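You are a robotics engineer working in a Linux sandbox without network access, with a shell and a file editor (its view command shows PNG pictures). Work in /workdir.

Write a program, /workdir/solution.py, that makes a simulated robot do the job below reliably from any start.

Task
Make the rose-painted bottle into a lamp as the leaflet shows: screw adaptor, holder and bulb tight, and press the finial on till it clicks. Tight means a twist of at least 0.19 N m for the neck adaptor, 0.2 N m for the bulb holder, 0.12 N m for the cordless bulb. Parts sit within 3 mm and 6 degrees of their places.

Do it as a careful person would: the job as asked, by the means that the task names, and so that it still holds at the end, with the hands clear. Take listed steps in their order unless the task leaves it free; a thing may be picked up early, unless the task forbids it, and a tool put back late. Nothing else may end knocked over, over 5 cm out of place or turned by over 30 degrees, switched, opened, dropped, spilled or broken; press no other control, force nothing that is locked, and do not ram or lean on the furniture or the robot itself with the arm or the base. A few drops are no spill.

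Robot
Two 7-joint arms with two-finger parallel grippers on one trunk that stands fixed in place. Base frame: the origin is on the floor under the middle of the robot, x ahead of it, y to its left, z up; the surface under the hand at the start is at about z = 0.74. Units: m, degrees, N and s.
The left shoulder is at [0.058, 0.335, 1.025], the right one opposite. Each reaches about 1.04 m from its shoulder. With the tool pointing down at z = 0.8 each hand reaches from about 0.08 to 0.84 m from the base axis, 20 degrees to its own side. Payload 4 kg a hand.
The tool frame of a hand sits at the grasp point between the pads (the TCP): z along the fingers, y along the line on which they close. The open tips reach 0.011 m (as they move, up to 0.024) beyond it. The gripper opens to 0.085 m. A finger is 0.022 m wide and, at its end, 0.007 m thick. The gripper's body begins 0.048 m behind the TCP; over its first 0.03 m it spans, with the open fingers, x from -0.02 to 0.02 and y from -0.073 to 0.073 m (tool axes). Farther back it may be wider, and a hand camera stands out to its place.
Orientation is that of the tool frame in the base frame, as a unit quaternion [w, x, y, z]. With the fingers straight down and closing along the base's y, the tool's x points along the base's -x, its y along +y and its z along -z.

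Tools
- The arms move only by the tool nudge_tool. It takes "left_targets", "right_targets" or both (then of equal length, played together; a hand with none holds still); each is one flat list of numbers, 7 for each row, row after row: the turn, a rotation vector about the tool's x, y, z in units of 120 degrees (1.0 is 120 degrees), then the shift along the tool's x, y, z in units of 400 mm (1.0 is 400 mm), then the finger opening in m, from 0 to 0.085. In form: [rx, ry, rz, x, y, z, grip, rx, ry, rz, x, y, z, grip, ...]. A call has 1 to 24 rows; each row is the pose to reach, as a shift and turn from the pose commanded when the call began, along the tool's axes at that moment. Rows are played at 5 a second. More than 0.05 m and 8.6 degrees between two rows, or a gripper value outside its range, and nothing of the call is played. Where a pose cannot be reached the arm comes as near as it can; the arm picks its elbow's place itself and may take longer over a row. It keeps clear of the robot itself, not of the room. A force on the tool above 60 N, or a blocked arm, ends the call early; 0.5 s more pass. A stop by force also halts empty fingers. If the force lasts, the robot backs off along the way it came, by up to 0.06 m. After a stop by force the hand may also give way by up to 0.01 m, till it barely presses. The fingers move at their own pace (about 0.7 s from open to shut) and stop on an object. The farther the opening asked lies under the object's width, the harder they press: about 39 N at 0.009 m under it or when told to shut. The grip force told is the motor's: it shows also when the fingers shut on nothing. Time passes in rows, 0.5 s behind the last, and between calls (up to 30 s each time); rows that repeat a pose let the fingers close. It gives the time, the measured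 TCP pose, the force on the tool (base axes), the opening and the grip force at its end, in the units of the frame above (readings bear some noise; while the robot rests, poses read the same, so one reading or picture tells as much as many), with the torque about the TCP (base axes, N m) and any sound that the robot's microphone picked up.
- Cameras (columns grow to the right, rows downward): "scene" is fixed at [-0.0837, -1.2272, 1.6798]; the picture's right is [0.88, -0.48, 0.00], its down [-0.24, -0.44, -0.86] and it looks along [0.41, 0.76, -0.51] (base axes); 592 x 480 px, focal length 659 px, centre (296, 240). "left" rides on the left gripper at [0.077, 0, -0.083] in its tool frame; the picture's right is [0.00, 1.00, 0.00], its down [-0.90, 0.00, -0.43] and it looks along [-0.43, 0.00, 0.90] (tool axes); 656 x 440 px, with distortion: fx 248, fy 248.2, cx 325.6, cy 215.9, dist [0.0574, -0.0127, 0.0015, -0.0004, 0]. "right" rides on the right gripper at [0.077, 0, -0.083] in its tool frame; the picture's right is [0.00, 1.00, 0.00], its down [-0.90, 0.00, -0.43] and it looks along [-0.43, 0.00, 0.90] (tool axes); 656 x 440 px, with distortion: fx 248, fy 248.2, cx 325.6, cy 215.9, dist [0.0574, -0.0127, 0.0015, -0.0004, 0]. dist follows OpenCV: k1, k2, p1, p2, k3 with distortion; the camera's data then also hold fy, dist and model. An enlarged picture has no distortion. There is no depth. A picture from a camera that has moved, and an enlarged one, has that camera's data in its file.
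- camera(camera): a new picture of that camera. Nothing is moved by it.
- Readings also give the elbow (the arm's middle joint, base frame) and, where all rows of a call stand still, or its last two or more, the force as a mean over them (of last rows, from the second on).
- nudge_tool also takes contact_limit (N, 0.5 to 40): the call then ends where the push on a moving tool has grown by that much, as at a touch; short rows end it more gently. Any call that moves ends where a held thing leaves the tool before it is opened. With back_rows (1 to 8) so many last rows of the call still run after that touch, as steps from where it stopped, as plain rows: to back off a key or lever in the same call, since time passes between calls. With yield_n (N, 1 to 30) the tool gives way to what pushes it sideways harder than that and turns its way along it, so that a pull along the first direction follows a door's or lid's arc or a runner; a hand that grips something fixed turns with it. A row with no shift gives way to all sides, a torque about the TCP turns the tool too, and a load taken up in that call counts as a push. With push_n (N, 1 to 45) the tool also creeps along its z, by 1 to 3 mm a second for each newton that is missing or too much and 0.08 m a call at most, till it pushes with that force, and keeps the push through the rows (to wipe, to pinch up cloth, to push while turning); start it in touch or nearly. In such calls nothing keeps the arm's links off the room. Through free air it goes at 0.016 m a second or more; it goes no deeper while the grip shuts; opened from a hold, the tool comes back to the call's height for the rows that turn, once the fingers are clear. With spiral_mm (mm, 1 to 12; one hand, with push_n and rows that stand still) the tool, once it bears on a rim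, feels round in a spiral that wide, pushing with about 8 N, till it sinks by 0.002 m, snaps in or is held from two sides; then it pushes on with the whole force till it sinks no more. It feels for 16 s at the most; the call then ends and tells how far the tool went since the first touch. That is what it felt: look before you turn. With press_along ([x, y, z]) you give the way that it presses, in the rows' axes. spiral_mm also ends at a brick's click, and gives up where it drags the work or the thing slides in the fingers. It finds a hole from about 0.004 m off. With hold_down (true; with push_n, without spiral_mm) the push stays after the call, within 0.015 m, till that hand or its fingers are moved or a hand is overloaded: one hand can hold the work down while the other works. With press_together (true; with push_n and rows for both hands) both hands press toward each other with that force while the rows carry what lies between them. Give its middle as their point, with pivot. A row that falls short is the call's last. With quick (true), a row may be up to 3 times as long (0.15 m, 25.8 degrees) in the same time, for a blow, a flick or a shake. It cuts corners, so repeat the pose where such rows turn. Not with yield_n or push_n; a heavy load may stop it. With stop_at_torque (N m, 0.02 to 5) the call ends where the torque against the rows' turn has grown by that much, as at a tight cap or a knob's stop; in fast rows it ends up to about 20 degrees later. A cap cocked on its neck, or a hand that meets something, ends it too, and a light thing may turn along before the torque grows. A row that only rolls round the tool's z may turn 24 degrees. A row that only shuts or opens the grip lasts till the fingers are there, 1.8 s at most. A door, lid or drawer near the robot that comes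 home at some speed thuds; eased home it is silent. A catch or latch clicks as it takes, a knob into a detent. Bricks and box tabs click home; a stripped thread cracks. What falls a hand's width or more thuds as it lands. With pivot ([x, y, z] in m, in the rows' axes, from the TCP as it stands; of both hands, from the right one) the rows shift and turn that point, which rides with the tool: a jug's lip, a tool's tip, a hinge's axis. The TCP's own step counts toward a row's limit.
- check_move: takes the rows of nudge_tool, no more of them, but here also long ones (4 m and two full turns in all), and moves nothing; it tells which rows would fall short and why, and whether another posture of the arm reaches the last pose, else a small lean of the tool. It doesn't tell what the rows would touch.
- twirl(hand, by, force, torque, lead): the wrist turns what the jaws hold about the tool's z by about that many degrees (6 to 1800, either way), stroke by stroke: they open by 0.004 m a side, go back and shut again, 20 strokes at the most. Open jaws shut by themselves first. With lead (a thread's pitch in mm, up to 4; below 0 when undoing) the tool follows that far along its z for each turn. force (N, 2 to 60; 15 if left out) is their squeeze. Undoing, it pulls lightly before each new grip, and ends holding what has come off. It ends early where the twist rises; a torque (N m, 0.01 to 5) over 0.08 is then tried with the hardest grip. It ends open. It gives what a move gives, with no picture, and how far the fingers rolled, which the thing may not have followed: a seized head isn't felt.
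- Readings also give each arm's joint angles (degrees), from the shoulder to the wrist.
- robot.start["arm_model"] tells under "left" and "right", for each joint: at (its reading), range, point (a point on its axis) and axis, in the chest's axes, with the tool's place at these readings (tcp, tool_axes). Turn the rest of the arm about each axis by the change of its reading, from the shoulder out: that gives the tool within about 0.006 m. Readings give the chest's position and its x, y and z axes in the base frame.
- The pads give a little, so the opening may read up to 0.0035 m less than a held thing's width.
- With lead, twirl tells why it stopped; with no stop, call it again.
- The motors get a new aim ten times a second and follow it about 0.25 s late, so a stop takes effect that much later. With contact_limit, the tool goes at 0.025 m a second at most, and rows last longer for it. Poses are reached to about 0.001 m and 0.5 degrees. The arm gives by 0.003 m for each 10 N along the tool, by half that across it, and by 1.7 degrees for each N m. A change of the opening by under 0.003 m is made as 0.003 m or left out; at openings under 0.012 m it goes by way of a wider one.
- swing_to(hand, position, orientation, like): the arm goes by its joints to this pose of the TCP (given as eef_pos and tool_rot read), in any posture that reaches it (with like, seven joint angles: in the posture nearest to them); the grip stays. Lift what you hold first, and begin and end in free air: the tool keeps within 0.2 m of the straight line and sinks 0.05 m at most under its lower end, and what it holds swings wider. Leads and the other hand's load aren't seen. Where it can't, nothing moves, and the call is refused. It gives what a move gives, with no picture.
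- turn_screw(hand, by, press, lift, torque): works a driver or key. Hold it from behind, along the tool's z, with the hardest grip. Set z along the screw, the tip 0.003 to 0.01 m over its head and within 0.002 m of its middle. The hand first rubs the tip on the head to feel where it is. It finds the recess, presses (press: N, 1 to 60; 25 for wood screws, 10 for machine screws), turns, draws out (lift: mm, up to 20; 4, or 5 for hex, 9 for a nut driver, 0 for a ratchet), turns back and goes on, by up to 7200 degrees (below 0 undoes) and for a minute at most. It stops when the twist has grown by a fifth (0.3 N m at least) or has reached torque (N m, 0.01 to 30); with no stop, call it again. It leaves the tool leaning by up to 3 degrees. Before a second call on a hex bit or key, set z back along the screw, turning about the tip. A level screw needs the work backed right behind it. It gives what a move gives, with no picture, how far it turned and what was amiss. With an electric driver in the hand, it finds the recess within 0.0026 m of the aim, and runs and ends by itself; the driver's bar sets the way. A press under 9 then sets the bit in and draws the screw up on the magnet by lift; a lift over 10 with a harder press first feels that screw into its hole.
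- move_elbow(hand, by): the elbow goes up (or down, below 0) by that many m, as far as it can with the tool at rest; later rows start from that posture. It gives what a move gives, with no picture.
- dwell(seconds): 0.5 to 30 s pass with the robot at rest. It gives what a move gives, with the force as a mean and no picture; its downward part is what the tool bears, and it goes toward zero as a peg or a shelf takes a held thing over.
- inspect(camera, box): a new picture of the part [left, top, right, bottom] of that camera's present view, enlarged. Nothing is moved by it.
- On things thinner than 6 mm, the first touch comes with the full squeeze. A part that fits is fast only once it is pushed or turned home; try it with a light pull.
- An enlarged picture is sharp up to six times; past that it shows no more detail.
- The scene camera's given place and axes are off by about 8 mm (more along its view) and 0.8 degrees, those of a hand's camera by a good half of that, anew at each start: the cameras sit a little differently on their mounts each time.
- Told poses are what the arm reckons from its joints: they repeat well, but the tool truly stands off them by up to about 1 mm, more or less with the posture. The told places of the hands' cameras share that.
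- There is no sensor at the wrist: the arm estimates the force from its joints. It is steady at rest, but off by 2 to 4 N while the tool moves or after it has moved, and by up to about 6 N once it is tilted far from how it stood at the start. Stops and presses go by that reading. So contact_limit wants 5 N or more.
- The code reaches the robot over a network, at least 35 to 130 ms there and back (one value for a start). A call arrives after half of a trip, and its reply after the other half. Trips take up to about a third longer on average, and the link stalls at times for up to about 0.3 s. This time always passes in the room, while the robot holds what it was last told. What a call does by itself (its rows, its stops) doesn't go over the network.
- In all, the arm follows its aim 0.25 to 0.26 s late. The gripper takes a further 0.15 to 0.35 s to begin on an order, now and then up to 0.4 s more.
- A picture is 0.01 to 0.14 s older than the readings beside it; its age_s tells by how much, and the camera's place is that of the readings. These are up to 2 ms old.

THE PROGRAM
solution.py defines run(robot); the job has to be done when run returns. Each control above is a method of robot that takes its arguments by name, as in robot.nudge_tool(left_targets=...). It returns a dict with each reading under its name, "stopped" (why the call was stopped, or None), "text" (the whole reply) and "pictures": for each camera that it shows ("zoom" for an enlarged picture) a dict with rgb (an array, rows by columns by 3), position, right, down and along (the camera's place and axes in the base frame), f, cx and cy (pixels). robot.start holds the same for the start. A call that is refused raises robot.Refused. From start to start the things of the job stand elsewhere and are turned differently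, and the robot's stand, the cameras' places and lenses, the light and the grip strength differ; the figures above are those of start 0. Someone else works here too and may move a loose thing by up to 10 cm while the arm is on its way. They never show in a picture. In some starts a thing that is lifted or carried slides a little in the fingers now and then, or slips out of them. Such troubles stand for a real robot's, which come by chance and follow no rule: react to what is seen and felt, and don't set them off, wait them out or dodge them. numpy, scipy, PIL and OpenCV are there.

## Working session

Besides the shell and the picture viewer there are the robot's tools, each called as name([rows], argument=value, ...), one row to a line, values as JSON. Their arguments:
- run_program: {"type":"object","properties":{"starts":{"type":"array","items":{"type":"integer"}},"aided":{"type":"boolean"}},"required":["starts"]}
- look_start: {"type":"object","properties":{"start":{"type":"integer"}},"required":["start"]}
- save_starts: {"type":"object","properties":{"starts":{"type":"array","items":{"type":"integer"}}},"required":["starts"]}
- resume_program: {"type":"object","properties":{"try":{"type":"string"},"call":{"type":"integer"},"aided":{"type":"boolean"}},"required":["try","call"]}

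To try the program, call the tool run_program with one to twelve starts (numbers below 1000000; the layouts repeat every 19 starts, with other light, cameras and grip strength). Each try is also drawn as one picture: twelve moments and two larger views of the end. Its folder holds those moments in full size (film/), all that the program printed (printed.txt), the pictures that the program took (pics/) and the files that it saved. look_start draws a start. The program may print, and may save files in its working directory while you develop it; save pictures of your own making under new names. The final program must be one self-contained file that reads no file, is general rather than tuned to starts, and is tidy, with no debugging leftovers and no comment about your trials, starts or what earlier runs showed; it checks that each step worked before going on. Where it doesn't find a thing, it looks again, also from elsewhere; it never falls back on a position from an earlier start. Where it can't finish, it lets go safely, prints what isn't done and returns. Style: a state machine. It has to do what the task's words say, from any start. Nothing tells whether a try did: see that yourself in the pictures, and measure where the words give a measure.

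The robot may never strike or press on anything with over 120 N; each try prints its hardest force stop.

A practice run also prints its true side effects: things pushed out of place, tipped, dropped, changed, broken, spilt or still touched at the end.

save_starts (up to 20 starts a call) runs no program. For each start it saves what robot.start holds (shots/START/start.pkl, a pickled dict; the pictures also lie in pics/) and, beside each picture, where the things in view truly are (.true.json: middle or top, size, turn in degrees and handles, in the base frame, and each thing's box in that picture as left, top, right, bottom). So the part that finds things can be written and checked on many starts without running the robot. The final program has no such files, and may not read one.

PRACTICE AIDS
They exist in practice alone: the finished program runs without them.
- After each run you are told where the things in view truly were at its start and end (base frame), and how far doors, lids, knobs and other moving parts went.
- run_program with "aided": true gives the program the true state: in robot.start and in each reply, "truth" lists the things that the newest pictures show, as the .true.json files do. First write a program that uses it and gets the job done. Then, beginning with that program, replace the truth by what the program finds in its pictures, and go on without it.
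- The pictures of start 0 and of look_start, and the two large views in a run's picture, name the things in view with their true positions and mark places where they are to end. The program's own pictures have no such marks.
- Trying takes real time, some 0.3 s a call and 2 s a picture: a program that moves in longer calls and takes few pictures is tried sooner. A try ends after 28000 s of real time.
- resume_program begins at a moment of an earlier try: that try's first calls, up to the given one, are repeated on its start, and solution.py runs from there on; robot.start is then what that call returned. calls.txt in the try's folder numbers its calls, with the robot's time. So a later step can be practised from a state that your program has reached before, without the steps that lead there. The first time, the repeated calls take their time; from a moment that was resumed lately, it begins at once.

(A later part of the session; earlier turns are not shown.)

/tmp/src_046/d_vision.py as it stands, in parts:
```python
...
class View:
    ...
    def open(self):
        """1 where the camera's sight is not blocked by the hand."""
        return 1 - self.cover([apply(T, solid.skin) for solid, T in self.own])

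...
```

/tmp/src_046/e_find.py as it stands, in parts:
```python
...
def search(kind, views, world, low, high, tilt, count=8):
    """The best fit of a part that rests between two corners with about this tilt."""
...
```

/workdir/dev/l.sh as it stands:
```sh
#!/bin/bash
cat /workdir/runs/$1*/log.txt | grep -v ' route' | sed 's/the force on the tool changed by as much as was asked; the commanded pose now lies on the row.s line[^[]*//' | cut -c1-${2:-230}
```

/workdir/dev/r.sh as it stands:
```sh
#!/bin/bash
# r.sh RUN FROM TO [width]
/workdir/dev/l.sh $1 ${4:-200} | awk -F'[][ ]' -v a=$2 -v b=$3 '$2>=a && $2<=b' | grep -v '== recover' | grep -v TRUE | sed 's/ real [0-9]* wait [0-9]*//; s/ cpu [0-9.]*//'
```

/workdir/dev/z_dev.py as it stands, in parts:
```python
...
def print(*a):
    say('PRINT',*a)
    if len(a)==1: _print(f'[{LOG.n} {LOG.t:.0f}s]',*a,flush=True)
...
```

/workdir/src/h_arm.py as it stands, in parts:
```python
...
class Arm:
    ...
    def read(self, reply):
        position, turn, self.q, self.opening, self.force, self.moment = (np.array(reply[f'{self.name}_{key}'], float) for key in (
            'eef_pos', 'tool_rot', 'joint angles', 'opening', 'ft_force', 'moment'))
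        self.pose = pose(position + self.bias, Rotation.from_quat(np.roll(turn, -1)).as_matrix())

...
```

run_program(starts=[110,111,112,113,114,115,116,117,118,123,128,129])

```text
start 110: the program ran to its end; ended at 1535 s after 877 calls; force stops 0; side effects: none; picture: runs/047_start110/film.png
truly, at the start (base frame, m): lamp foot middle [0.267, 0.068, 0.763], turned -61.0 degrees; lamp bottle middle [0.508, 0.192, 0.824], turned 137.0 degrees; brass dish middle [0.251, -0.097, 0.753], turned 28.0 degrees; wooden bead middle [0.277, 0.425, 0.755], turned 6.0 degrees; wooden bead middle [0.294, -0.254, 0.755], turned -31.0 degrees; wooden bead middle [0.229, 0.371, 0.752], turned -71.0 degrees; shade base middle [0.394, 0.256, 0.758], turned 26.0 degrees; shade panel middle [0.331, -0.215, 0.796], turned -90.0 degrees; shade panel middle [0.367, -0.215, 0.796], turned -90.0 degrees; shade panel middle [0.403, -0.215, 0.796], turned -90.0 degrees; shade panel middle [0.439, -0.215, 0.796], turned -90.0 degrees; shade roof middle [0.361, 0.404, 0.769], turned 10.0 degrees; neck adaptor middle [0.508, -0.022, 0.762], turned 59.0 degrees; bulb holder middle [0.508, 0.038, 0.766], turned 83.0 degrees; cordless bulb middle [0.44, -0.023, 0.762], turned -22.0 degrees; finial middle [0.402, 0.163, 0.759], turned -180.0 degrees
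truly, at the end (base frame, m): lamp foot middle [0.266, 0.067, 0.763], turned -61.0 degrees; lamp bottle middle [0.265, 0.068, 0.836], turned 90.0 degrees; brass dish middle [0.265, 0.068, 0.92], turned 8.0 degrees; wooden bead middle [0.265, 0.068, 0.931], turned 69.0 degrees; shade base middle [0.264, 0.067, 0.972], turned 46.0 degrees; shade panel middle [0.289, 0.093, 1.011], turned -44.0 degrees; shade panel middle [0.238, 0.092, 1.011], turned -134.0 degrees; shade panel middle [0.239, 0.041, 1.011], turned -44.0 degrees; shade panel middle [0.289, 0.043, 1.011], turned -134.0 degrees; shade roof middle [0.264, 0.068, 1.069], turned -44.0 degrees; neck adaptor middle [0.265, 0.068, 0.938], turned 69.0 degrees; bulb holder middle [0.265, 0.068, 0.984], turned 134.0 degrees; cordless bulb middle [0.265, 0.068, 1.015], turned -85.0 degrees; finial middle [0.264, 0.068, 1.094], turned 56.0 degrees; tea towel middle [0.316, -0.431, 0.759], its own corners [[0.317, -0.382, 0.741], [0.395, -0.527, 0.742], [0.359, -0.51, 0.772], [0.211, -0.324, 0.741]], 24% lying open; pink t-shirt middle [0.589, -0.431, 0.772], its own corners (two of the hem, then the upper outer ends) [[0.501, -0.439, 0.742], [0.574, -0.426, 0.741], [0.634, -0.529, 0.741], [0.53, -0.355, 0.741]], the middle of its top edge [0.676, -0.454, 0.742], 21% lying open
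[154 308s] step 3: the dish is not where it was
[357 585s] step 7: it slid in the hand
[566 1123s] step 10: it slid in the hand
[581 1142s] step 10: it slid in the hand
[711 1299s] step 13: it slid in the hand
[875 1535s] END index 14 real 3481 wait 3367 pics 158

start 111: the program ran to its end; ended at 1465 s after 857 calls; force stops 0; side effects: none; picture: runs/047_start111/film.png
truly, at the start (base frame, m): lamp foot middle [0.412, 0.032, 0.763], turned -36.0 degrees; lamp bottle middle [0.614, 0.118, 0.824], turned 34.0 degrees; brass dish middle [0.639, -0.286, 0.752], turned 16.0 degrees; wooden bead middle [0.323, 0.361, 0.75], turned 130.0 degrees; wooden bead middle [0.383, -0.26, 0.755], turned 163.0 degrees; wooden bead middle [0.38, 0.35, 0.755], turned 71.0 degrees; shade base middle [0.473, 0.235, 0.758], turned -90.0 degrees; shade panel middle [0.431, -0.265, 0.796], turned -90.0 degrees; shade panel middle [0.467, -0.265, 0.796], turned -90.0 degrees; shade panel middle [0.503, -0.265, 0.796], turned -90.0 degrees; shade panel middle [0.539, -0.265, 0.796], turned -90.0 degrees; shade roof middle [0.515, 0.35, 0.769], turned -90.0 degrees; neck adaptor middle [0.638, -0.027, 0.758], turned -12.0 degrees; bulb holder middle [0.588, -0.101, 0.766], turned -3.0 degrees; cordless bulb middle [0.675, -0.168, 0.761], turned -123.0 degrees; finial middle [0.477, 0.144, 0.759], turned -37.0 degrees
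truly, at the end (base frame, m): lamp foot middle [0.411, 0.031, 0.763], turned -36.0 degrees; lamp bottle middle [0.411, 0.031, 0.836], turned 30.0 degrees; brass dish middle [0.411, 0.031, 0.92], turned 33.0 degrees; wooden bead middle [0.411, 0.031, 0.957], turned 68.0 degrees; wooden bead middle [0.411, 0.031, 0.931], turned 111.0 degrees; shade base middle [0.411, 0.031, 0.972], turned -63.0 degrees; shade panel middle [0.443, 0.048, 1.011], turned -63.0 degrees; shade panel middle [0.394, 0.063, 1.011], turned 27.0 degrees; shade panel middle [0.378, 0.013, 1.011], turned -63.0 degrees; shade panel middle [0.428, -0.002, 1.011], turned -153.0 degrees; shade roof middle [0.411, 0.031, 1.069], turned -63.0 degrees; neck adaptor middle [0.411, 0.031, 0.938], turned -133.0 degrees; bulb holder middle [0.411, 0.031, 0.984], turned -32.0 degrees; cordless bulb middle [0.411, 0.031, 1.014], turned -71.0 degrees; finial middle [0.411, 0.031, 1.094], turned 95.0 degrees; tea towel middle [0.416, -0.481, 0.759], its own corners [[0.417, -0.431, 0.741], [0.495, -0.577, 0.742], [0.46, -0.56, 0.772], [0.311, -0.374, 0.741]], 24% lying open
[44 71s] step 1: it slipped out of the hand
[668 1207s] step 13: it slipped out of the hand
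[733 1298s] step 14: it slipped out of the hand
[856 1465s] END index 14 real 3168 wait 3067 pics 152

start 112: the program ran to its end; ended at 1365 s after 756 calls; force stops 0; side effects: none; picture: runs/047_start112/film.png
truly, at the start (base frame, m): lamp foot middle [0.435, -0.055, 0.763], turned -90.0 degrees; lamp bottle middle [0.578, 0.121, 0.824], turned -25.0 degrees; brass dish middle [0.581, -0.251, 0.753], turned 130.0 degrees; wooden bead middle [0.339, 0.014, 0.755], turned 63.0 degrees; wooden bead middle [0.525, -0.364, 0.755], turned -54.0 degrees; wooden bead middle [0.342, 0.28, 0.755], turned -130.0 degrees; shade base middle [0.44, 0.146, 0.758], turned -5.0 degrees; shade panel middle [0.381, -0.365, 0.796], turned -90.0 degrees; shade panel middle [0.417, -0.365, 0.796], turned -90.0 degrees; shade panel middle [0.453, -0.365, 0.796], turned -90.0 degrees; shade panel middle [0.489, -0.365, 0.796], turned -90.0 degrees; shade roof middle [0.465, 0.25, 0.769], turned -90.0 degrees; neck adaptor middle [0.576, -0.148, 0.756], turned -63.0 degrees; bulb holder middle [0.308, -0.118, 0.766], turned 30.0 degrees; cordless bulb middle [0.47, -0.156, 0.762], turned 90.0 degrees; finial middle [0.295, 0.132, 0.759], turned 90.0 degrees
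truly, at the end (base frame, m): lamp foot middle [0.435, -0.056, 0.763], turned -90.0 degrees; lamp bottle middle [0.435, -0.056, 0.836], turned -74.0 degrees; brass dish middle [0.435, -0.056, 0.92], turned 156.0 degrees; wooden bead middle [0.435, -0.056, 0.931], turned 7.0 degrees; wooden bead middle [0.436, -0.055, 0.957], turned -117.0 degrees; shade base middle [0.435, -0.056, 0.972], turned -2.0 degrees; shade panel middle [0.436, -0.02, 1.011], turned -2.0 degrees; shade panel middle [0.398, -0.055, 1.011], turned -92.0 degrees; shade panel middle [0.433, -0.094, 1.011], turned -2.0 degrees; shade panel middle [0.471, -0.058, 1.011], turned -92.0 degrees; shade roof middle [0.435, -0.055, 1.069], turned -92.0 degrees; neck adaptor middle [0.435, -0.056, 0.938], turned 14.0 degrees; bulb holder middle [0.435, -0.056, 0.984], turned -13.0 degrees; cordless bulb middle [0.435, -0.056, 1.015], turned 172.0 degrees; finial middle [0.435, -0.056, 1.094], turned -101.0 degrees; tea towel middle [0.366, -0.581, 0.759], its own corners [[0.367, -0.531, 0.741], [0.445, -0.677, 0.742], [0.41, -0.66, 0.772], [0.261, -0.474, 0.741]], 24% lying open
[756 1365s] END index 14 real 3210 wait 3122 pics 134

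start 113: the program ran to its end; ended at 1308 s after 776 calls; force stops 0; side effects: none; picture: runs/047_start113/film.png
truly, at the start (base frame, m): lamp foot middle [0.391, 0.04, 0.763], turned 150.0 degrees; lamp bottle middle [0.625, 0.116, 0.824], turned -49.0 degrees; brass dish middle [0.46, -0.08, 0.753], turned -27.0 degrees; wooden bead middle [0.542, 0.145, 0.755], turned -54.0 degrees; wooden bead middle [0.594, -0.033, 0.755], turned 3.0 degrees; wooden bead middle [0.44, 0.381, 0.755], turned -157.0 degrees; shade base middle [0.445, 0.214, 0.758], turned -123.0 degrees; shade panel middle [0.431, -0.265, 0.796], turned -90.0 degrees; shade panel middle [0.467, -0.265, 0.796], turned -90.0 degrees; shade panel middle [0.503, -0.265, 0.796], turned -90.0 degrees; shade panel middle [0.539, -0.265, 0.796], turned -90.0 degrees; shade roof middle [0.515, 0.35, 0.769], turned -90.0 degrees; neck adaptor middle [0.6, -0.301, 0.756], turned -20.0 degrees; bulb holder middle [0.541, -0.176, 0.766], turned -28.0 degrees; cordless bulb middle [0.543, -0.04, 0.762], turned 118.0 degrees; finial middle [0.338, 0.374, 0.759], turned -57.0 degrees
truly, at the end (base frame, m): lamp foot middle [0.391, 0.04, 0.763], turned 150.0 degrees; lamp bottle middle [0.391, 0.041, 0.836], turned -101.0 degrees; brass dish middle [0.391, 0.041, 0.92], turned -29.0 degrees; wooden bead middle [0.391, 0.04, 0.957], turned -87.0 degrees; wooden bead middle [0.391, 0.04, 0.944], turned -9.0 degrees; wooden bead middle [0.392, 0.04, 0.931], turned -158.0 degrees; shade base middle [0.391, 0.04, 0.972], turned -166.0 degrees; shade panel middle [0.383, 0.076, 1.011], turned 14.0 degrees; shade panel middle [0.355, 0.031, 1.011], turned -76.0 degrees; shade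 roof middle [0.391, 0.04, 1.069], turned -76.0 degrees; neck adaptor middle [0.391, 0.041, 0.938], turned -32.0 degrees; bulb holder middle [0.391, 0.041, 0.984], turned -115.0 degrees; cordless bulb middle [0.391, 0.041, 1.014], turned 65.0 degrees; finial middle [0.391, 0.04, 1.094], turned 66.0 degrees; tea towel middle [0.416, -0.481, 0.759], its own corners [[0.417, -0.431, 0.741], [0.495, -0.577, 0.742], [0.46, -0.56, 0.772], [0.311, -0.374, 0.741]], 24% lying open
[599 1075s] step 12: it slid in the hand
[773 1308s] END index 14 real 3062 wait 2975 pics 136

start 114: the program ran to its end; ended at 1418 s after 808 calls; force stops 0; side effects: none; picture: runs/047_start114/film.png
truly, at the start (base frame, m): lamp foot middle [0.585, 0.045, 0.763], turned -90.0 degrees; lamp bottle middle [0.716, 0.084, 0.824], turned 62.0 degrees; brass dish middle [0.45, -0.186, 0.753], turned 21.0 degrees; wooden bead middle [0.451, 0.053, 0.755], turned 43.0 degrees; wooden bead middle [0.67, -0.251, 0.755], turned -93.0 degrees; wooden bead middle [0.427, 0.355, 0.751], turned -107.0 degrees; shade base middle [0.573, 0.235, 0.758], turned -90.0 degrees; shade panel middle [0.531, -0.265, 0.796], turned -90.0 degrees; shade panel middle [0.567, -0.265, 0.796], turned -90.0 degrees; shade panel middle [0.603, -0.265, 0.796], turned -90.0 degrees; shade panel middle [0.639, -0.265, 0.796], turned -90.0 degrees; shade roof middle [0.615, 0.35, 0.769], turned -90.0 degrees; neck adaptor middle [0.455, -0.079, 0.756], turned -92.0 degrees; bulb holder middle [0.727, -0.157, 0.766], turned 51.0 degrees; cordless bulb middle [0.543, -0.157, 0.762], turned -142.0 degrees; finial middle [0.425, 0.3, 0.754], turned 179.0 degrees
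truly, at the end (base frame, m): lamp foot middle [0.586, 0.045, 0.763], turned -90.0 degrees; lamp bottle middle [0.586, 0.044, 0.836], turned 29.0 degrees; brass dish middle [0.586, 0.044, 0.92], turned 63.0 degrees; wooden bead middle [0.587, 0.044, 0.931], turned 7.0 degrees; wooden bead middle [0.586, 0.044, 0.944], turned -112.0 degrees; wooden bead middle [0.587, 0.044, 0.957], turned 155.0 degrees; shade base middle [0.586, 0.045, 0.972], turned -122.0 degrees; shade panel middle [0.616, 0.025, 1.011], turned -122.0 degrees; shade panel middle [0.605, 0.075, 1.011], turned 148.0 degrees; shade panel middle [0.554, 0.064, 1.011], turned 58.0 degrees; shade panel middle [0.566, 0.013, 1.011], turned 148.0 degrees; shade roof middle [0.586, 0.044, 1.069], turned -123.0 degrees; neck adaptor middle [0.586, 0.044, 0.938], turned -91.0 degrees; bulb holder middle [0.586, 0.044, 0.984], turned 40.0 degrees; cordless bulb middle [0.586, 0.044, 1.014], turned -100.0 degrees; finial middle [0.586, 0.044, 1.094], turned 82.0 degrees
[802 1418s] END index 14 real 3334 wait 3234 pics 138

start 115: the program ran to its end; ended at 1514 s after 870 calls; force stops 0; side effects: none; picture: runs/047_start115/film.png
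truly, at the start (base frame, m): lamp foot middle [0.436, -0.058, 0.763], turned 81.0 degrees; lamp bottle middle [0.615, 0.251, 0.824], turned -33.0 degrees; brass dish middle [0.591, -0.343, 0.753], turned -116.0 degrees; wooden bead middle [0.356, 0.17, 0.755], turned -144.0 degrees; wooden bead middle [0.539, -0.268, 0.755], turned 15.0 degrees; wooden bead middle [0.319, -0.043, 0.747], turned 47.0 degrees; shade base middle [0.549, 0.138, 0.758], turned 109.0 degrees; shade panel middle [0.431, -0.365, 0.796], turned -90.0 degrees; shade panel middle [0.467, -0.365, 0.796], turned -90.0 degrees; shade panel middle [0.503, -0.365, 0.796], turned -90.0 degrees; shade panel middle [0.539, -0.365, 0.796], turned -90.0 degrees; shade roof middle [0.422, 0.282, 0.769], turned 36.0 degrees; neck adaptor middle [0.352, -0.268, 0.756], turned -101.0 degrees; bulb holder middle [0.587, -0.118, 0.766], turned 81.0 degrees; cordless bulb middle [0.52, -0.501, 0.753], turned 68.0 degrees; finial middle [0.458, 0.043, 0.759], turned 135.0 degrees
truly, at the end (base frame, m): lamp foot middle [0.436, -0.058, 0.763], turned 81.0 degrees; lamp bottle middle [0.435, -0.058, 0.836], turned -52.0 degrees; brass dish middle [0.435, -0.058, 0.92], turned -25.0 degrees; wooden bead middle [0.435, -0.058, 0.931], turned -144.0 degrees; wooden bead middle [0.435, -0.058, 0.944], turned 20.0 degrees; wooden bead middle [0.435, -0.058, 0.957], turned 61.0 degrees; shade base middle [0.436, -0.058, 0.972], turned 56.0 degrees; shade panel middle [0.456, -0.028, 1.011], turned -34.0 degrees; shade panel middle [0.406, -0.038, 1.011], turned -124.0 degrees; shade panel middle [0.415, -0.088, 1.011], turned -34.0 degrees; shade panel middle [0.465, -0.077, 1.011], turned -124.0 degrees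; shade roof middle [0.436, -0.057, 1.069], turned 56.0 degrees; neck adaptor middle [0.435, -0.058, 0.938], turned 117.0 degrees; bulb holder middle [0.435, -0.058, 0.984], turned 67.0 degrees; finial middle [0.436, -0.057, 1.094], turned -11.0 degrees; tea towel middle [0.416, -0.581, 0.759], its own corners [[0.417, -0.532, 0.741], [0.495, -0.677, 0.742], [0.459, -0.66, 0.772], [0.311, -0.474, 0.741]], 24% lying open
[149 308s] step 3: the dish is not where it was
[279 470s] step 6: the black bead is not where it was
[363 596s] step 7: it slid in the hand
[365 598s] step 7: it slipped out of the hand
[378 620s] step 7: the shade base is not where it was
[454 717s] step 8: it slid in the hand
[618 1200s] step 10: it slid in the hand
[868 1514s] END index 14 real 3339 wait 3229 pics 163

start 116: the program ran to its end; ended at 1361 s after 782 calls; force stops 0; side effects: none; picture: runs/047_start116/film.png
truly, at the start (base frame, m): lamp foot middle [0.375, 0.054, 0.763], turned 88.0 degrees; lamp bottle middle [0.61, 0.288, 0.824], turned -154.0 degrees; brass dish middle [0.578, -0.082, 0.753], turned 12.0 degrees; wooden bead middle [0.348, 0.242, 0.755], turned 16.0 degrees; wooden bead middle [0.485, -0.003, 0.755], turned 118.0 degrees; wooden bead middle [0.426, 0.419, 0.755], turned 133.0 degrees; shade base middle [0.343, 0.429, 0.758], turned 83.0 degrees; shade panel middle [0.431, -0.215, 0.796], turned -90.0 degrees; shade panel middle [0.467, -0.215, 0.796], turned -90.0 degrees; shade panel middle [0.503, -0.215, 0.796], turned -90.0 degrees; shade panel middle [0.539, -0.215, 0.796], turned -90.0 degrees; shade roof middle [0.445, 0.231, 0.769], turned 103.0 degrees; neck adaptor middle [0.614, -0.17, 0.76], turned 32.0 degrees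; bulb holder middle [0.387, -0.207, 0.766], turned -96.0 degrees; cordless bulb middle [0.382, -0.145, 0.762], turned 18.0 degrees; finial middle [0.323, 0.166, 0.75], turned 110.0 degrees
truly, at the end (base frame, m): lamp foot middle [0.375, 0.055, 0.763], turned 88.0 degrees; lamp bottle middle [0.375, 0.055, 0.836], turned 149.0 degrees; brass dish middle [0.375, 0.054, 0.92], turned -39.0 degrees; wooden bead middle [0.375, 0.055, 0.957], turned 6.0 degrees; wooden bead middle [0.375, 0.055, 0.944], turned 90.0 degrees; wooden bead middle [0.375, 0.054, 0.931], turned 96.0 degrees; shade base middle [0.375, 0.056, 0.972], turned 73.0 degrees; shade panel middle [0.386, 0.092, 1.011], turned -17.0 degrees; shade panel middle [0.339, 0.067, 1.011], turned -107.0 degrees; shade panel middle [0.364, 0.021, 1.011], turned -17.0 degrees; shade panel middle [0.41, 0.045, 1.011], turned -107.0 degrees; shade roof middle [0.376, 0.056, 1.069], turned 73.0 degrees; neck adaptor middle [0.375, 0.055, 0.938], turned 100.0 degrees; bulb holder middle [0.375, 0.055, 0.984], turned -74.0 degrees; cordless bulb middle [0.375, 0.055, 1.014], turned 53.0 degrees; finial middle [0.376, 0.056, 1.094], turned -92.0 degrees
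[437 781s] step 9: it slid in the hand
[781 1361s] END index 14 real 3035 wait 2924 pics 140

start 117: the program ran to its end; ended at 1430 s after 795 calls; force stops 0; side effects: none; picture: runs/047_start117/film.png
truly, at the start (base frame, m): lamp foot middle [0.485, 0.045, 0.763], turned -90.0 degrees; lamp bottle middle [0.6, 0.084, 0.824], turned -68.0 degrees; brass dish middle [0.552, -0.101, 0.753], turned 144.0 degrees; wooden bead middle [0.316, 0.098, 0.747], turned 80.0 degrees; wooden bead middle [0.363, -0.004, 0.755], turned -31.0 degrees; wooden bead middle [0.402, 0.104, 0.755], turned 178.0 degrees; shade base middle [0.54, 0.197, 0.758], turned -78.0 degrees; shade panel middle [0.431, -0.265, 0.796], turned -90.0 degrees; shade panel middle [0.467, -0.265, 0.796], turned -90.0 degrees; shade panel middle [0.503, -0.265, 0.796], turned -90.0 degrees; shade panel middle [0.539, -0.265, 0.796], turned -90.0 degrees; shade roof middle [0.515, 0.35, 0.769], turned -90.0 degrees; neck adaptor middle [0.346, -0.227, 0.762], turned -173.0 degrees; bulb holder middle [0.574, -0.025, 0.766], turned 177.0 degrees; cordless bulb middle [0.602, -0.286, 0.762], turned -146.0 degrees; finial middle [0.386, 0.299, 0.759], turned 67.0 degrees
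truly, at the end (base frame, m): lamp foot middle [0.485, 0.045, 0.763], turned -90.0 degrees; lamp bottle middle [0.485, 0.045, 0.836], turned -53.0 degrees; brass dish middle [0.485, 0.044, 0.92], turned 132.0 degrees; wooden bead middle [0.485, 0.044, 0.931], turned 24.0 degrees; wooden bead middle [0.485, 0.045, 0.944], turned -89.0 degrees; wooden bead middle [0.486, 0.045, 0.957], turned 136.0 degrees; shade base middle [0.485, 0.045, 0.972], turned -108.0 degrees; shade panel middle [0.497, 0.078, 1.011], turned 162.0 degrees; shade panel middle [0.451, 0.056, 1.011], turned 72.0 degrees; shade panel middle [0.474, 0.01, 1.011], turned -18.0 degrees; shade roof middle [0.485, 0.044, 1.069], turned -108.0 degrees; neck adaptor middle [0.485, 0.045, 0.938], turned 88.0 degrees; bulb holder middle [0.485, 0.045, 0.984], turned 150.0 degrees; cordless bulb middle [0.485, 0.045, 1.014], turned -95.0 degrees; finial middle [0.485, 0.044, 1.094], turned 81.0 degrees; tea towel middle [0.416, -0.481, 0.759], its own corners [[0.417, -0.432, 0.741], [0.495, -0.577, 0.742], [0.459, -0.56, 0.772], [0.311, -0.374, 0.741]], 24% lying open
[649 1207s] step 14: the roof is not where it was
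[795 1430s] END index 14 real 3212 wait 3106 pics 143

start 118: the program ran to its end; ended at 1507 s after 847 calls; force stops 0; side effects: none; picture: runs/047_start118/film.png
truly, at the start (base frame, m): lamp foot middle [0.528, 0.041, 0.763], turned -32.0 degrees; lamp bottle middle [0.615, 0.199, 0.824], turned 74.0 degrees; brass dish middle [0.627, -0.279, 0.753], turned -5.0 degrees; wooden bead middle [0.333, 0.247, 0.752], turned -51.0 degrees; wooden bead middle [0.645, -0.012, 0.752], turned 158.0 degrees; wooden bead middle [0.353, 0.304, 0.755], turned 68.0 degrees; shade base middle [0.354, 0.14, 0.758], turned 149.0 degrees; shade panel middle [0.434, -0.265, 0.796], turned -90.0 degrees; shade panel middle [0.47, -0.265, 0.796], turned -90.0 degrees; shade panel middle [0.506, -0.265, 0.796], turned -90.0 degrees; shade panel middle [0.542, -0.265, 0.796], turned -90.0 degrees; shade roof middle [0.52, 0.35, 0.769], turned -90.0 degrees; neck adaptor middle [0.425, -0.167, 0.762], turned 159.0 degrees; bulb holder middle [0.573, -0.132, 0.766], turned 32.0 degrees; cordless bulb middle [0.356, -0.201, 0.762], turned -71.0 degrees; finial middle [0.383, 0.382, 0.759], turned 64.0 degrees
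truly, at the end (base frame, m): lamp foot middle [0.528, 0.04, 0.763], turned -32.0 degrees; lamp bottle middle [0.528, 0.04, 0.836], turned 59.0 degrees; brass dish middle [0.528, 0.04, 0.92], turned -9.0 degrees; wooden bead middle [0.529, 0.04, 0.944], turned 137.0 degrees; wooden bead middle [0.528, 0.04, 0.931], turned 49.0 degrees; shade base middle [0.527, 0.041, 0.972], turned 74.0 degrees; shade panel middle [0.562, 0.03, 1.011], turned -106.0 degrees; shade panel middle [0.537, 0.076, 1.011], turned 164.0 degrees; shade panel middle [0.492, 0.052, 1.011], turned 74.0 degrees; shade panel middle [0.516, 0.005, 1.011], turned 164.0 degrees; shade roof middle [0.528, 0.041, 1.069], turned -106.0 degrees; neck adaptor middle [0.528, 0.04, 0.938], turned -44.0 degrees; finial middle [0.528, 0.041, 1.094], turned 82.0 degrees; tea towel middle [0.416, -0.481, 0.759], its own corners [[0.417, -0.432, 0.741], [0.495, -0.577, 0.742], [0.459, -0.56, 0.772], [0.311, -0.374, 0.741]], 24% lying open
[289 487s] step 6: it slid in the hand
[707 1297s] step 14: it slid in the hand
[712 1302s] step 14: it slipped out of the hand
[846 1507s] END index 14 real 3227 wait 3117 pics 155

start 123: the program ran to its end; ended at 1690 s after 886 calls; force stops 0; side effects: none; picture: runs/047_start123/film.png
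truly, at the start (base frame, m): lamp foot middle [0.63, 0.034, 0.763], turned 77.0 degrees; lamp bottle middle [0.79, 0.258, 0.769], turned -89.0 degrees; brass dish middle [0.65, -0.223, 0.753], turned 68.0 degrees; wooden bead middle [0.593, 0.133, 0.755], turned -40.0 degrees; wooden bead middle [0.391, -0.243, 0.755], turned 140.0 degrees; wooden bead middle [0.412, 0.063, 0.755], turned -40.0 degrees; shade base middle [0.432, 0.384, 0.758], turned -83.0 degrees; shade panel middle [0.481, -0.265, 0.796], turned -90.0 degrees; shade panel middle [0.517, -0.265, 0.796], turned -90.0 degrees; shade panel middle [0.553, -0.265, 0.796], turned -90.0 degrees; shade panel middle [0.589, -0.265, 0.796], turned -90.0 degrees; shade roof middle [0.565, 0.35, 0.769], turned -90.0 degrees; neck adaptor middle [0.436, -0.066, 0.762], turned 73.0 degrees; bulb holder middle [0.459, -0.19, 0.766], turned -95.0 degrees; cordless bulb middle [0.502, -0.105, 0.762], turned 112.0 degrees; finial middle [0.444, 0.203, 0.759], turned 33.0 degrees
truly, at the end (base frame, m): lamp foot middle [0.63, 0.034, 0.763], turned 77.0 degrees; lamp bottle middle [0.63, 0.034, 0.836], turned -164.0 degrees; brass dish middle [0.631, 0.034, 0.92], turned -6.0 degrees; wooden bead middle [0.631, 0.034, 0.957], turned -13.0 degrees; wooden bead middle [0.631, 0.034, 0.944], turned 171.0 degrees; wooden bead middle [0.631, 0.034, 0.931], turned -10.0 degrees; shade base middle [0.63, 0.034, 0.972], turned 133.0 degrees; shade panel middle [0.603, 0.008, 1.011], turned -47.0 degrees; shade panel middle [0.656, 0.007, 1.011], turned -137.0 degrees; shade panel middle [0.657, 0.058, 1.011], turned -47.0 degrees; shade panel middle [0.605, 0.061, 1.011], turned 43.0 degrees; shade roof middle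 [0.631, 0.033, 1.069], turned -137.0 degrees; neck adaptor middle [0.63, 0.034, 0.938], turned -90.0 degrees; bulb holder middle [0.63, 0.034, 0.984], turned -131.0 degrees; cordless bulb middle [0.63, 0.034, 1.014], turned 81.0 degrees; finial middle [0.631, 0.033, 1.094], turned 124.0 degrees
[199 387s] step 4: the black bead is not where it was
[360 618s] step 7: it slid in the hand
[466 928s] step 9: the right arm finds no free way
[466 928s] step 9: the right arm finds no free way
[624 1319s] step 11: it slid in the hand
[726 1461s] step 13: it does not enter
[884 1690s] END index 14 real 3617 wait 3467 pics 155

start 128: the program ran to its end; ended at 1409 s after 815 calls; force stops 0; side effects: none; picture: runs/047_start128/film.png
truly, at the start (base frame, m): lamp foot middle [0.336, -0.052, 0.763], turned 104.0 degrees; lamp bottle middle [0.569, 0.179, 0.824], turned 93.0 degrees; brass dish middle [0.51, -0.25, 0.753], turned -70.0 degrees; wooden bead middle [0.543, -0.046, 0.755], turned 60.0 degrees; wooden bead middle [0.393, -0.288, 0.755], turned 165.0 degrees; wooden bead middle [0.467, 0.03, 0.755], turned -164.0 degrees; shade base middle [0.305, 0.289, 0.758], turned -15.0 degrees; shade panel middle [0.381, -0.365, 0.796], turned -90.0 degrees; shade panel middle [0.417, -0.365, 0.796], turned -90.0 degrees; shade panel middle [0.453, -0.365, 0.796], turned -90.0 degrees; shade panel middle [0.489, -0.365, 0.796], turned -90.0 degrees; shade roof middle [0.42, 0.277, 0.769], turned -80.0 degrees; neck adaptor middle [0.564, -0.357, 0.762], turned 13.0 degrees; bulb holder middle [0.456, -0.166, 0.766], turned -99.0 degrees; cordless bulb middle [0.314, -0.329, 0.762], turned 178.0 degrees; finial middle [0.35, 0.155, 0.759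], turned 29.0 degrees
truly, at the end (base frame, m): lamp foot middle [0.336, -0.051, 0.763], turned 104.0 degrees; lamp bottle middle [0.337, -0.051, 0.836], turned 78.0 degrees; brass dish middle [0.337, -0.05, 0.92], turned 22.0 degrees; wooden bead middle [0.337, -0.051, 0.931], turned 87.0 degrees; wooden bead middle [0.337, -0.051, 0.944], turned 127.0 degrees; wooden bead middle [0.337, -0.05, 0.957], turned 166.0 degrees; shade base middle [0.337, -0.051, 0.972], turned -79.0 degrees; shade panel middle [0.33, -0.016, 1.011], turned 11.0 degrees; shade panel middle [0.301, -0.058, 1.011], turned -79.0 degrees; shade panel middle [0.344, -0.086, 1.011], turned 11.0 degrees; shade roof middle [0.337, -0.051, 1.069], turned -79.0 degrees; neck adaptor middle [0.337, -0.051, 0.938], turned -62.0 degrees; bulb holder middle [0.337, -0.051, 0.984], turned -124.0 degrees; cordless bulb middle [0.337, -0.051, 1.014], turned 82.0 degrees; finial middle [0.337, -0.051, 1.094], turned 37.0 degrees; tea towel middle [0.366, -0.581, 0.759], its own corners [[0.367, -0.531, 0.741], [0.445, -0.677, 0.742], [0.41, -0.66, 0.772], [0.261, -0.474, 0.741]], 24% lying open
[549 1082s] step 10: it does not enter
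[812 1409s] END index 14 real 3257 wait 3154 pics 142

start 129: the program ran to its end; ended at 1431 s after 794 calls; force stops 0; side effects: none; picture: runs/047_start129/film.png
truly, at the start (base frame, m): lamp foot middle [0.267, 0.068, 0.763], turned -61.0 degrees; lamp bottle middle [0.508, 0.192, 0.824], turned 137.0 degrees; brass dish middle [0.251, -0.097, 0.753], turned 28.0 degrees; wooden bead middle [0.277, 0.425, 0.755], turned 6.0 degrees; wooden bead middle [0.294, -0.254, 0.755], turned -31.0 degrees; wooden bead middle [0.229, 0.371, 0.752], turned -71.0 degrees; shade base middle [0.394, 0.256, 0.758], turned 26.0 degrees; shade panel middle [0.331, -0.215, 0.796], turned -90.0 degrees; shade panel middle [0.367, -0.215, 0.796], turned -90.0 degrees; shade panel middle [0.403, -0.215, 0.796], turned -90.0 degrees; shade panel middle [0.439, -0.215, 0.796], turned -90.0 degrees; shade roof middle [0.361, 0.404, 0.769], turned 10.0 degrees; neck adaptor middle [0.508, -0.022, 0.762], turned 59.0 degrees; bulb holder middle [0.508, 0.038, 0.766], turned 83.0 degrees; cordless bulb middle [0.44, -0.023, 0.762], turned -22.0 degrees; finial middle [0.402, 0.163, 0.759], turned -180.0 degrees
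truly, at the end (base frame, m): lamp foot middle [0.267, 0.068, 0.763], turned -61.0 degrees; lamp bottle middle [0.267, 0.068, 0.836], turned 111.0 degrees; brass dish middle [0.267, 0.068, 0.92], turned 88.0 degrees; wooden bead middle [0.267, 0.068, 0.931], turned 12.0 degrees; shade base middle [0.266, 0.068, 0.972], turned 47.0 degrees; shade panel middle [0.291, 0.094, 1.011], turned -43.0 degrees; shade panel middle [0.239, 0.093, 1.011], turned -133.0 degrees; shade panel middle [0.24, 0.041, 1.011], turned -43.0 degrees; shade panel middle [0.293, 0.043, 1.011], turned -133.0 degrees; shade roof middle [0.265, 0.069, 1.069], turned -43.0 degrees; neck adaptor middle [0.267, 0.068, 0.938], turned 67.0 degrees; bulb holder middle [0.267, 0.068, 0.984], turned 107.0 degrees; cordless bulb middle [0.267, 0.068, 1.015], turned -90.0 degrees; finial middle [0.265, 0.069, 1.094], turned 56.0 degrees; tea towel middle [0.316, -0.431, 0.759], its own corners [[0.317, -0.382, 0.741], [0.395, -0.527, 0.742], [0.359, -0.51, 0.772], [0.211, -0.324, 0.741]], 24% lying open; pink t-shirt middle [0.589, -0.431, 0.772], its own corners (two of the hem, then the upper outer ends) [[0.501, -0.439, 0.742], [0.574, -0.426, 0.741], [0.634, -0.529, 0.741], [0.53, -0.355, 0.741]], the middle of its top edge [0.676, -0.454, 0.742], 21% lying open
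[772 1349s] step 15: the left arm finds no free way
[777 1377s] step 15: the left arm finds no free way
[791 1431s] END index 14 real 3422 wait 3274 pics 141
```

```bash
cd /workdir; f(){ dev/r.sh $1 $2 $3 ${4:-170} | sed 's/ VmHWM.*//'; echo; }; f 047_start115 340 400; f 047_start118 690 735; f 047_start123 455 480; f 047_start129 755 791
```

```text
[346 576s]  fit shade base 2 score 0.85 137 moved [0.15 0.28 0.01] tilt 0.0 yaw 18.87 spread 0.2 
[346 576s]  way shade base left cost 0.15 lean 0.0 tilt 0.0 q [ 10.  49. -27.  81.  24.  55. 119.]
[350 582s] PRINT grasp 9.5 [1.9 0.3 0.8]
[353 585s]  hold shade base 1 score 0.74 52 moved [-0.43 -0.16  0.09] turned [0.06 0.13 0.01] o 9.5 middle [-0.43 36.09 21.23]
[353 585s] == place 6 shade base
[360 593s]  fit neck adaptor 2 score 0.87 136 moved [-0.35  0.07 -0.23] tilt 0.04 yaw -14.66 spread 0.43 
[363 596s]  hold shade base 1 score 0.78 54 moved [-0.05 -0.03  8.24] turned [ 0.71 -0.35 -0.23] o 9.5 middle [-0.49 36.05 29.48]
[363 596s] PRINT step 7: it slid in the hand
[364 597s] == place 6 shade base
[365 598s] nudge_tool left STOP stopped in row 3 (left hand): the held thing left the tool; the commanded pose is now the measured one ['heard: thud'] [0.4258, -0.0313, 1
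[365 598s] PRINT step 7: it slipped out of the hand
[367 601s] == find 6 shade base
[378 620s]  search shade base 0 score 0.61 (array([456.09,  73.73, 766.03]), np.float64(9.506529608322287))
[378 620s]  search shade base 180 score 0.67 (array([455.35,  73.36, 763.37]), np.float64(176.89975722920948))
[378 620s] == pick 6 shade base
[378 620s] PRINT step 7: the shade base is not where it was
[378 620s] == find 6 shade base
[387 634s]  search shade base 0 score 0.86 (array([455.25,  75.07, 767.17]), np.float64(15.218144132948751))
[387 634s] == pick 6 shade base
[387 634s]  way shade base left cost 0.2 lean 15.22 tilt 0.0 q [  -8.   50.  -56.  100. -145.  -46.  138.]
[394 642s]  fit shade base 2 score 0.71 133 moved [-0.56 -0.63  0.83] tilt 14.95 yaw 73.61 spread 0.23 
[394 642s]  way shade base left cost 0.29 lean 14.95 tilt 0.0 q [ -14.   61.  -75.  101. -124.  -58.  121.]
[399 648s] PRINT grasp 9.5 [ 1.7  0.1 -0.2]

[694 1282s] PRINT grasp 22.0 [-0.6  0.   2.9]
[697 1284s]  hold roof 1 score 0.88 87 moved [-0.18  0.08 -0.08] turned [-0.42  0.12  0.17] o 22.0 middle [-2.12  0.08 26.4 ]
[697 1284s] == place 13 roof
[704 1293s]  fit bulb 2 score 0.87 297 moved [-0.61 -2.1   1.33] tilt 0.04 yaw -16.11 spread 0.42 
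[704 1293s]  fit panel 2 score 0.81 229 moved [-2.66  0.83 -0.57] tilt 3.15 yaw -15.92 spread 0.36 
[704 1293s]  fit panel 2 score 0.72 153 moved [-0.73 -0.19 -0.58] tilt 3.09 yaw -106.15 spread 0.41 
[704 1293s]  fit panel 2 score 0.89 174 moved [-1.31  1.3  -0.69] tilt 1.15 yaw 163.99 spread 0.43 
[704 1293s]  fit panel 2 score 0.96 162 moved [-1.23 -0.61 -0.68] tilt 2.76 yaw -106.01 spread 0.35 
[704 1293s] PRINT shade [-8.98 -3.39  0.  ] [[-0.64  0.1 ]
[707 1297s]  hold roof 1 score 0.89 86 moved [-2.16  0.08  8.98] turned [ 2.01  0.42 -3.62] o 20.9 middle [-4.28  0.16 35.38]
[707 1297s] PRINT step 14: it slid in the hand
[708 1298s] == place 13 roof
[712 1302s] nudge_tool left STOP stopped in row 4 (left hand): the held thing left the tool; the commanded pose is now the measured one ['heard: thud'] [0.4673, 0.1055, 1
[712 1302s] PRINT step 14: it slipped out of the hand
[714 1305s] == find 13 roof
[723 1315s]  search roof 0 score 0.2 (array([307.86, 292.68, 762.3 ]), np.float64(5.926834170886059))
[723 1315s]  search roof 155 score 0.19 (array([314.31, 276.08, 760.43]), np.float64(150.21716384114478))
[735 1334s]  search roof 0 score 0.8 (array([309.66, 300.62, 764.89]), np.float64(8.878973471731893))
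[735 1334s] == pick 13 roof
[735 1334s]  way roof left cost 0.69 lean 21.46 tilt 30.0 q [-41.  47. -59. 117.  32.  59. 129.]

[455 831s] twirl left   ['fingers rolled: 890.0', 'strokes: 6'] [0.6305, 0.0333, 1.0121] F [0.5, 0.0, -2.0] M [-0.17, 0.11, 0.13] o 0.04
[456 899s] twirl left STOP the twist at the wrist rose to the torque asked for ['fingers rolled: 618.0', 'strokes: 6'] [0.6293, 0.0327, 1.0133] F [0.1, 0.0, -1.5] M [0.1,
[457 911s] twirl left STOP the twist at the wrist rose to the torque asked for ['fingers rolled: 1.0', 'strokes: 2'] [0.6295, 0.0327, 1.0134] F [0.1, 0.9, -1.3] M [-0.17,
[461 916s] == check 7 bulb holder
[463 917s]  fit bulb holder 1 score 0.89 96 moved [0.52 0.22 0.42] tilt 0.1 yaw -89.54 spread 0.59 
[463 917s] PRINT check 0.89 [-0.25  0.53  0.42] 0.1
[463 917s] == pick 8 bulb
[463 917s]  way bulb right cost 1.32 lean 1.91 tilt 75.0 q [  10.   44.  -29.   93.   28.   51. -144.]
[466 928s] PRINT step 9: the right arm finds no free way
[466 928s] == pick 8 bulb
[466 928s]  way bulb left cost 1.4 lean 1.91 tilt 75.0 q [44. 54.  0. 64. -1. 61. 50.]
[466 928s] PRINT step 9: the right arm finds no free way
[466 928s] == pick 8 bulb
[466 928s]  way bulb left cost 1.4 lean 1.91 tilt 75.0 q [44. 54.  0. 64. -1. 61. 50.]
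[466 928s]  LOWMARGIN right 5.0
[466 928s]  LOWMARGIN right 10.0
[466 928s]  LOWMARGIN right 15.0
[466 928s]  LOWMARGIN right 20.0

[758 1330s]  fit finial 2 score 0.76 280 moved [-0.77 -0.2   1.56] tilt 0.16 yaw -132.63 spread 0.47 
[762 1336s] nudge_tool left STOP stopped in row 9 (left hand): [] [0.2661, 0.0669, 1.1315] F [0.7, 0.9, 1.4] M [-0.09, -0.05, -0.15] o 0.0
[763 1337s] nudge_tool left STOP stopped in row 4 (left hand): [] [0.266, 0.0668, 1.1315] F [0.3, 1.0, 1.7] M [-0.03, -0.16, 0.02] o 0.0
[764 1340s] nudge_tool left   ['heard: snap'] [0.2659, 0.0675, 1.1297] F [2.1, 1.9, 12.0] M [-0.2, 0.1, -0.03] o 0.0
[764 1340s] PRINT press 12 [ -0.16  -0.02 -13.82] [ 2.1  1.9 12. ]
[766 1342s] == check 14 finial
[768 1343s]  fit finial 1 score 0.7 127 moved [-1.05  1.31 -0.06] tilt 0.08 yaw -42.62 spread 1.07 
[768 1343s] PRINT check 0.7 [-1.65  0.25 -0.06] 0.08
[768 1343s] == centre 14 finial
[772 1349s] PRINT step 15: the left arm finds no free way
[772 1349s] == press 14 finial
[772 1349s] == check 14 finial
[774 1374s]  fit finial 1 score 0.94 150 moved [-0.96  1.04  1.07] tilt 0.08 yaw -42.75 spread 1.25 
[774 1374s] PRINT check 0.94 [-1.41  0.1   1.07] 0.08
[774 1374s] == centre 14 finial
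[777 1377s] PRINT step 15: the left arm finds no free way
[777 1377s] == press 14 finial
[777 1377s] == check 14 finial
[779 1403s]  fit finial 1 score 0.94 149 moved [-0.66  1.04  1.09] tilt 0.07 yaw -42.93 spread 1.22 
[779 1403s] PRINT check 0.94 [-1.2   0.3   1.09] 0.07
[779 1403s] == centre 14 finial
[788 1419s]  fit shade base 2 score 0.71 221 moved [ 0.19  0.47 -0.28] tilt 0.1 yaw 46.92 spread 0.68 
[788 1419s]  fit roof 2 score 0.88 144 moved [-0.93  0.36  0.74] tilt 0.17 yaw -43.29 spread 0.7 
[788 1419s] PRINT roof off [-0.93  0.36  0.  ] -0.2
[788 1419s] == finish 14 finial
[791 1431s] PRINT END index 14 pics 141
```

```bash
cd /workdir; python - <<'E'
import re,glob
for f in sorted(glob.glob('runs/04[467]_*/log.txt')):
    L=open(f).read().split('\n')
    for i,l in enumerate(L):
        if 'it slid in' in l and ' hold ' in L[i-1]:
            m=re.search(r'hold (.*?) (\d) score (\S+) \d+ moved \[(.*?)\] turned \[(.*?)\] o (\S+)',L[i-1])
            nxt=next((x for x in L[i+1:] if ' hold ' in x or 'slipped' in x),'')
            n=re.search(r'hold .*? (\d) score (\S+) \d+ moved \[(.*?)\] turned \[(.*?)\]',nxt)
            r=lambda s:','.join(f'{float(x):.1f}' for x in s.split())
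            print(f[5:-8].replace('_start','_'),l.split()[0][1:],m[1].split()[-1],m[2],r(m[4]),'t%.0f'%max(abs(float(x)) for x in m[5].split()),'->',(r(n[3])+' t%.0f'%max(abs(float(x)) for x in n[4].split())) if n else 'DROP')
E
```

```text
044_20 661 panel 2 1.7,-0.2,-5.2 t1 -> -0.1,-0.0,0.0 t0
044_21 440 bulb 2 0.1,-0.8,-0.1 t4 -> 0.3,0.6,-0.2 t3
044_21 601 panel 2 0.3,0.3,4.9 t0 -> -0.1,0.1,-0.2 t0
044_22 657 panel 1 -0.8,0.0,8.9 t1 -> 0.4,-0.1,-2.4 t0
044_23 348 base 2 1.2,0.1,-4.8 t1 -> -0.1,-0.1,-0.0 t0
044_23 558 panel 1 -1.0,-0.0,6.1 t1 -> -0.5,0.1,0.2 t0
044_23 708 panel 2 1.5,0.1,-4.1 t0 -> 0.1,-0.0,-0.3 t0
044_25 449 bulb 2 0.2,-0.5,0.9 t4 -> -0.1,-0.0,0.2 t0
044_29 686 panel 1 -0.6,-0.1,8.9 t0 -> 0.5,0.1,-2.1 t0
044_34 550 panel 2 -0.3,-0.0,4.2 t0 -> 0.1,0.0,0.7 t0
044_34 773 finial 1 -5.4,-0.0,0.3 t4 -> 0.9,0.1,-0.9 t1
046_101 336 base 1 -0.1,0.1,8.2 t1 -> 0.2,0.2,-1.0 t1
046_101 587 panel 1 5.1,0.2,-2.7 t3 -> -1.8,-0.1,6.0 t1
046_101 601 panel 2 -1.8,-0.1,6.0 t1 -> -0.1,-0.0,0.2 t0
046_102 92 adaptor 1 -3.3,0.2,3.7 t2 -> 4.3,-0.1,-2.1 t2
046_102 104 adaptor 2 4.3,-0.1,-2.1 t2 -> 0.1,-0.0,-0.3 t0
046_104 441 holder 1 -0.6,-0.0,3.1 t1 -> -0.8,0.0,1.0 t0
046_104 824 finial 1 -2.1,0.0,-1.3 t4 -> -0.4,-0.0,0.5 t0
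046_105 562 panel 1 -0.1,0.0,4.7 t0 -> 0.0,-0.3,0.5 t0
046_106 307 bead 1 2.7,-0.0,-3.0 t3 -> -0.1,0.1,0.1 t1
046_106 478 bulb 2 0.6,1.0,-0.7 t6 -> -0.5,-0.6,0.1 t3
046_107 331 base 1 -0.2,0.1,6.4 t0 -> 0.5,-0.1,-1.4 t0
046_107 680 panel 2 -2.6,0.1,4.8 t1 -> -0.1,-0.1,0.7 t0
046_108 627 panel 1 -2.2,0.1,9.0 t1 -> 0.0,-0.2,0.1 t0
046_109 595 panel 1 2.2,-0.3,4.3 t1 -> -2.5,0.1,6.0 t1
046_109 608 panel 2 -2.5,0.1,6.0 t1 -> 0.5,-0.0,0.1 t0
047_110 357 base 1 0.0,-0.0,4.9 t0 -> 0.2,-0.1,-0.4 t1
047_110 566 panel 1 4.1,-0.3,-2.1 t1 -> -2.3,0.2,7.5 t1
047_110 581 panel 2 -2.3,0.2,7.5 t1 -> -0.1,0.1,0.1 t0
047_110 711 panel 1 -0.1,-0.0,3.9 t0 -> -0.6,0.0,-0.1 t0
047_113 599 panel 1 -0.4,-0.1,8.5 t0 -> -0.1,-0.0,-0.0 t0
047_115 363 base 1 -0.1,-0.0,8.2 t1 -> DROP
047_115 454 holder 1 0.2,0.0,3.4 t0 -> -0.2,-0.1,0.2 t0
047_115 618 panel 1 -0.0,-0.0,5.3 t0 -> -0.3,-0.0,0.2 t0
047_116 437 bulb 2 0.6,-0.3,1.0 t6 -> -0.9,0.1,-0.4 t4
047_118 289 bead 1 -2.2,-0.0,-2.5 t1 -> -0.1,-0.1,0.2 t1
047_118 707 roof 1 -2.2,0.1,9.0 t4 -> DROP
047_123 360 base 1 -0.2,0.0,3.2 t0 -> 0.5,-0.0,-1.3 t0
047_123 624 panel 1 -0.6,0.6,4.5 t1 -> -1.1,-0.4,1.0 t1
```

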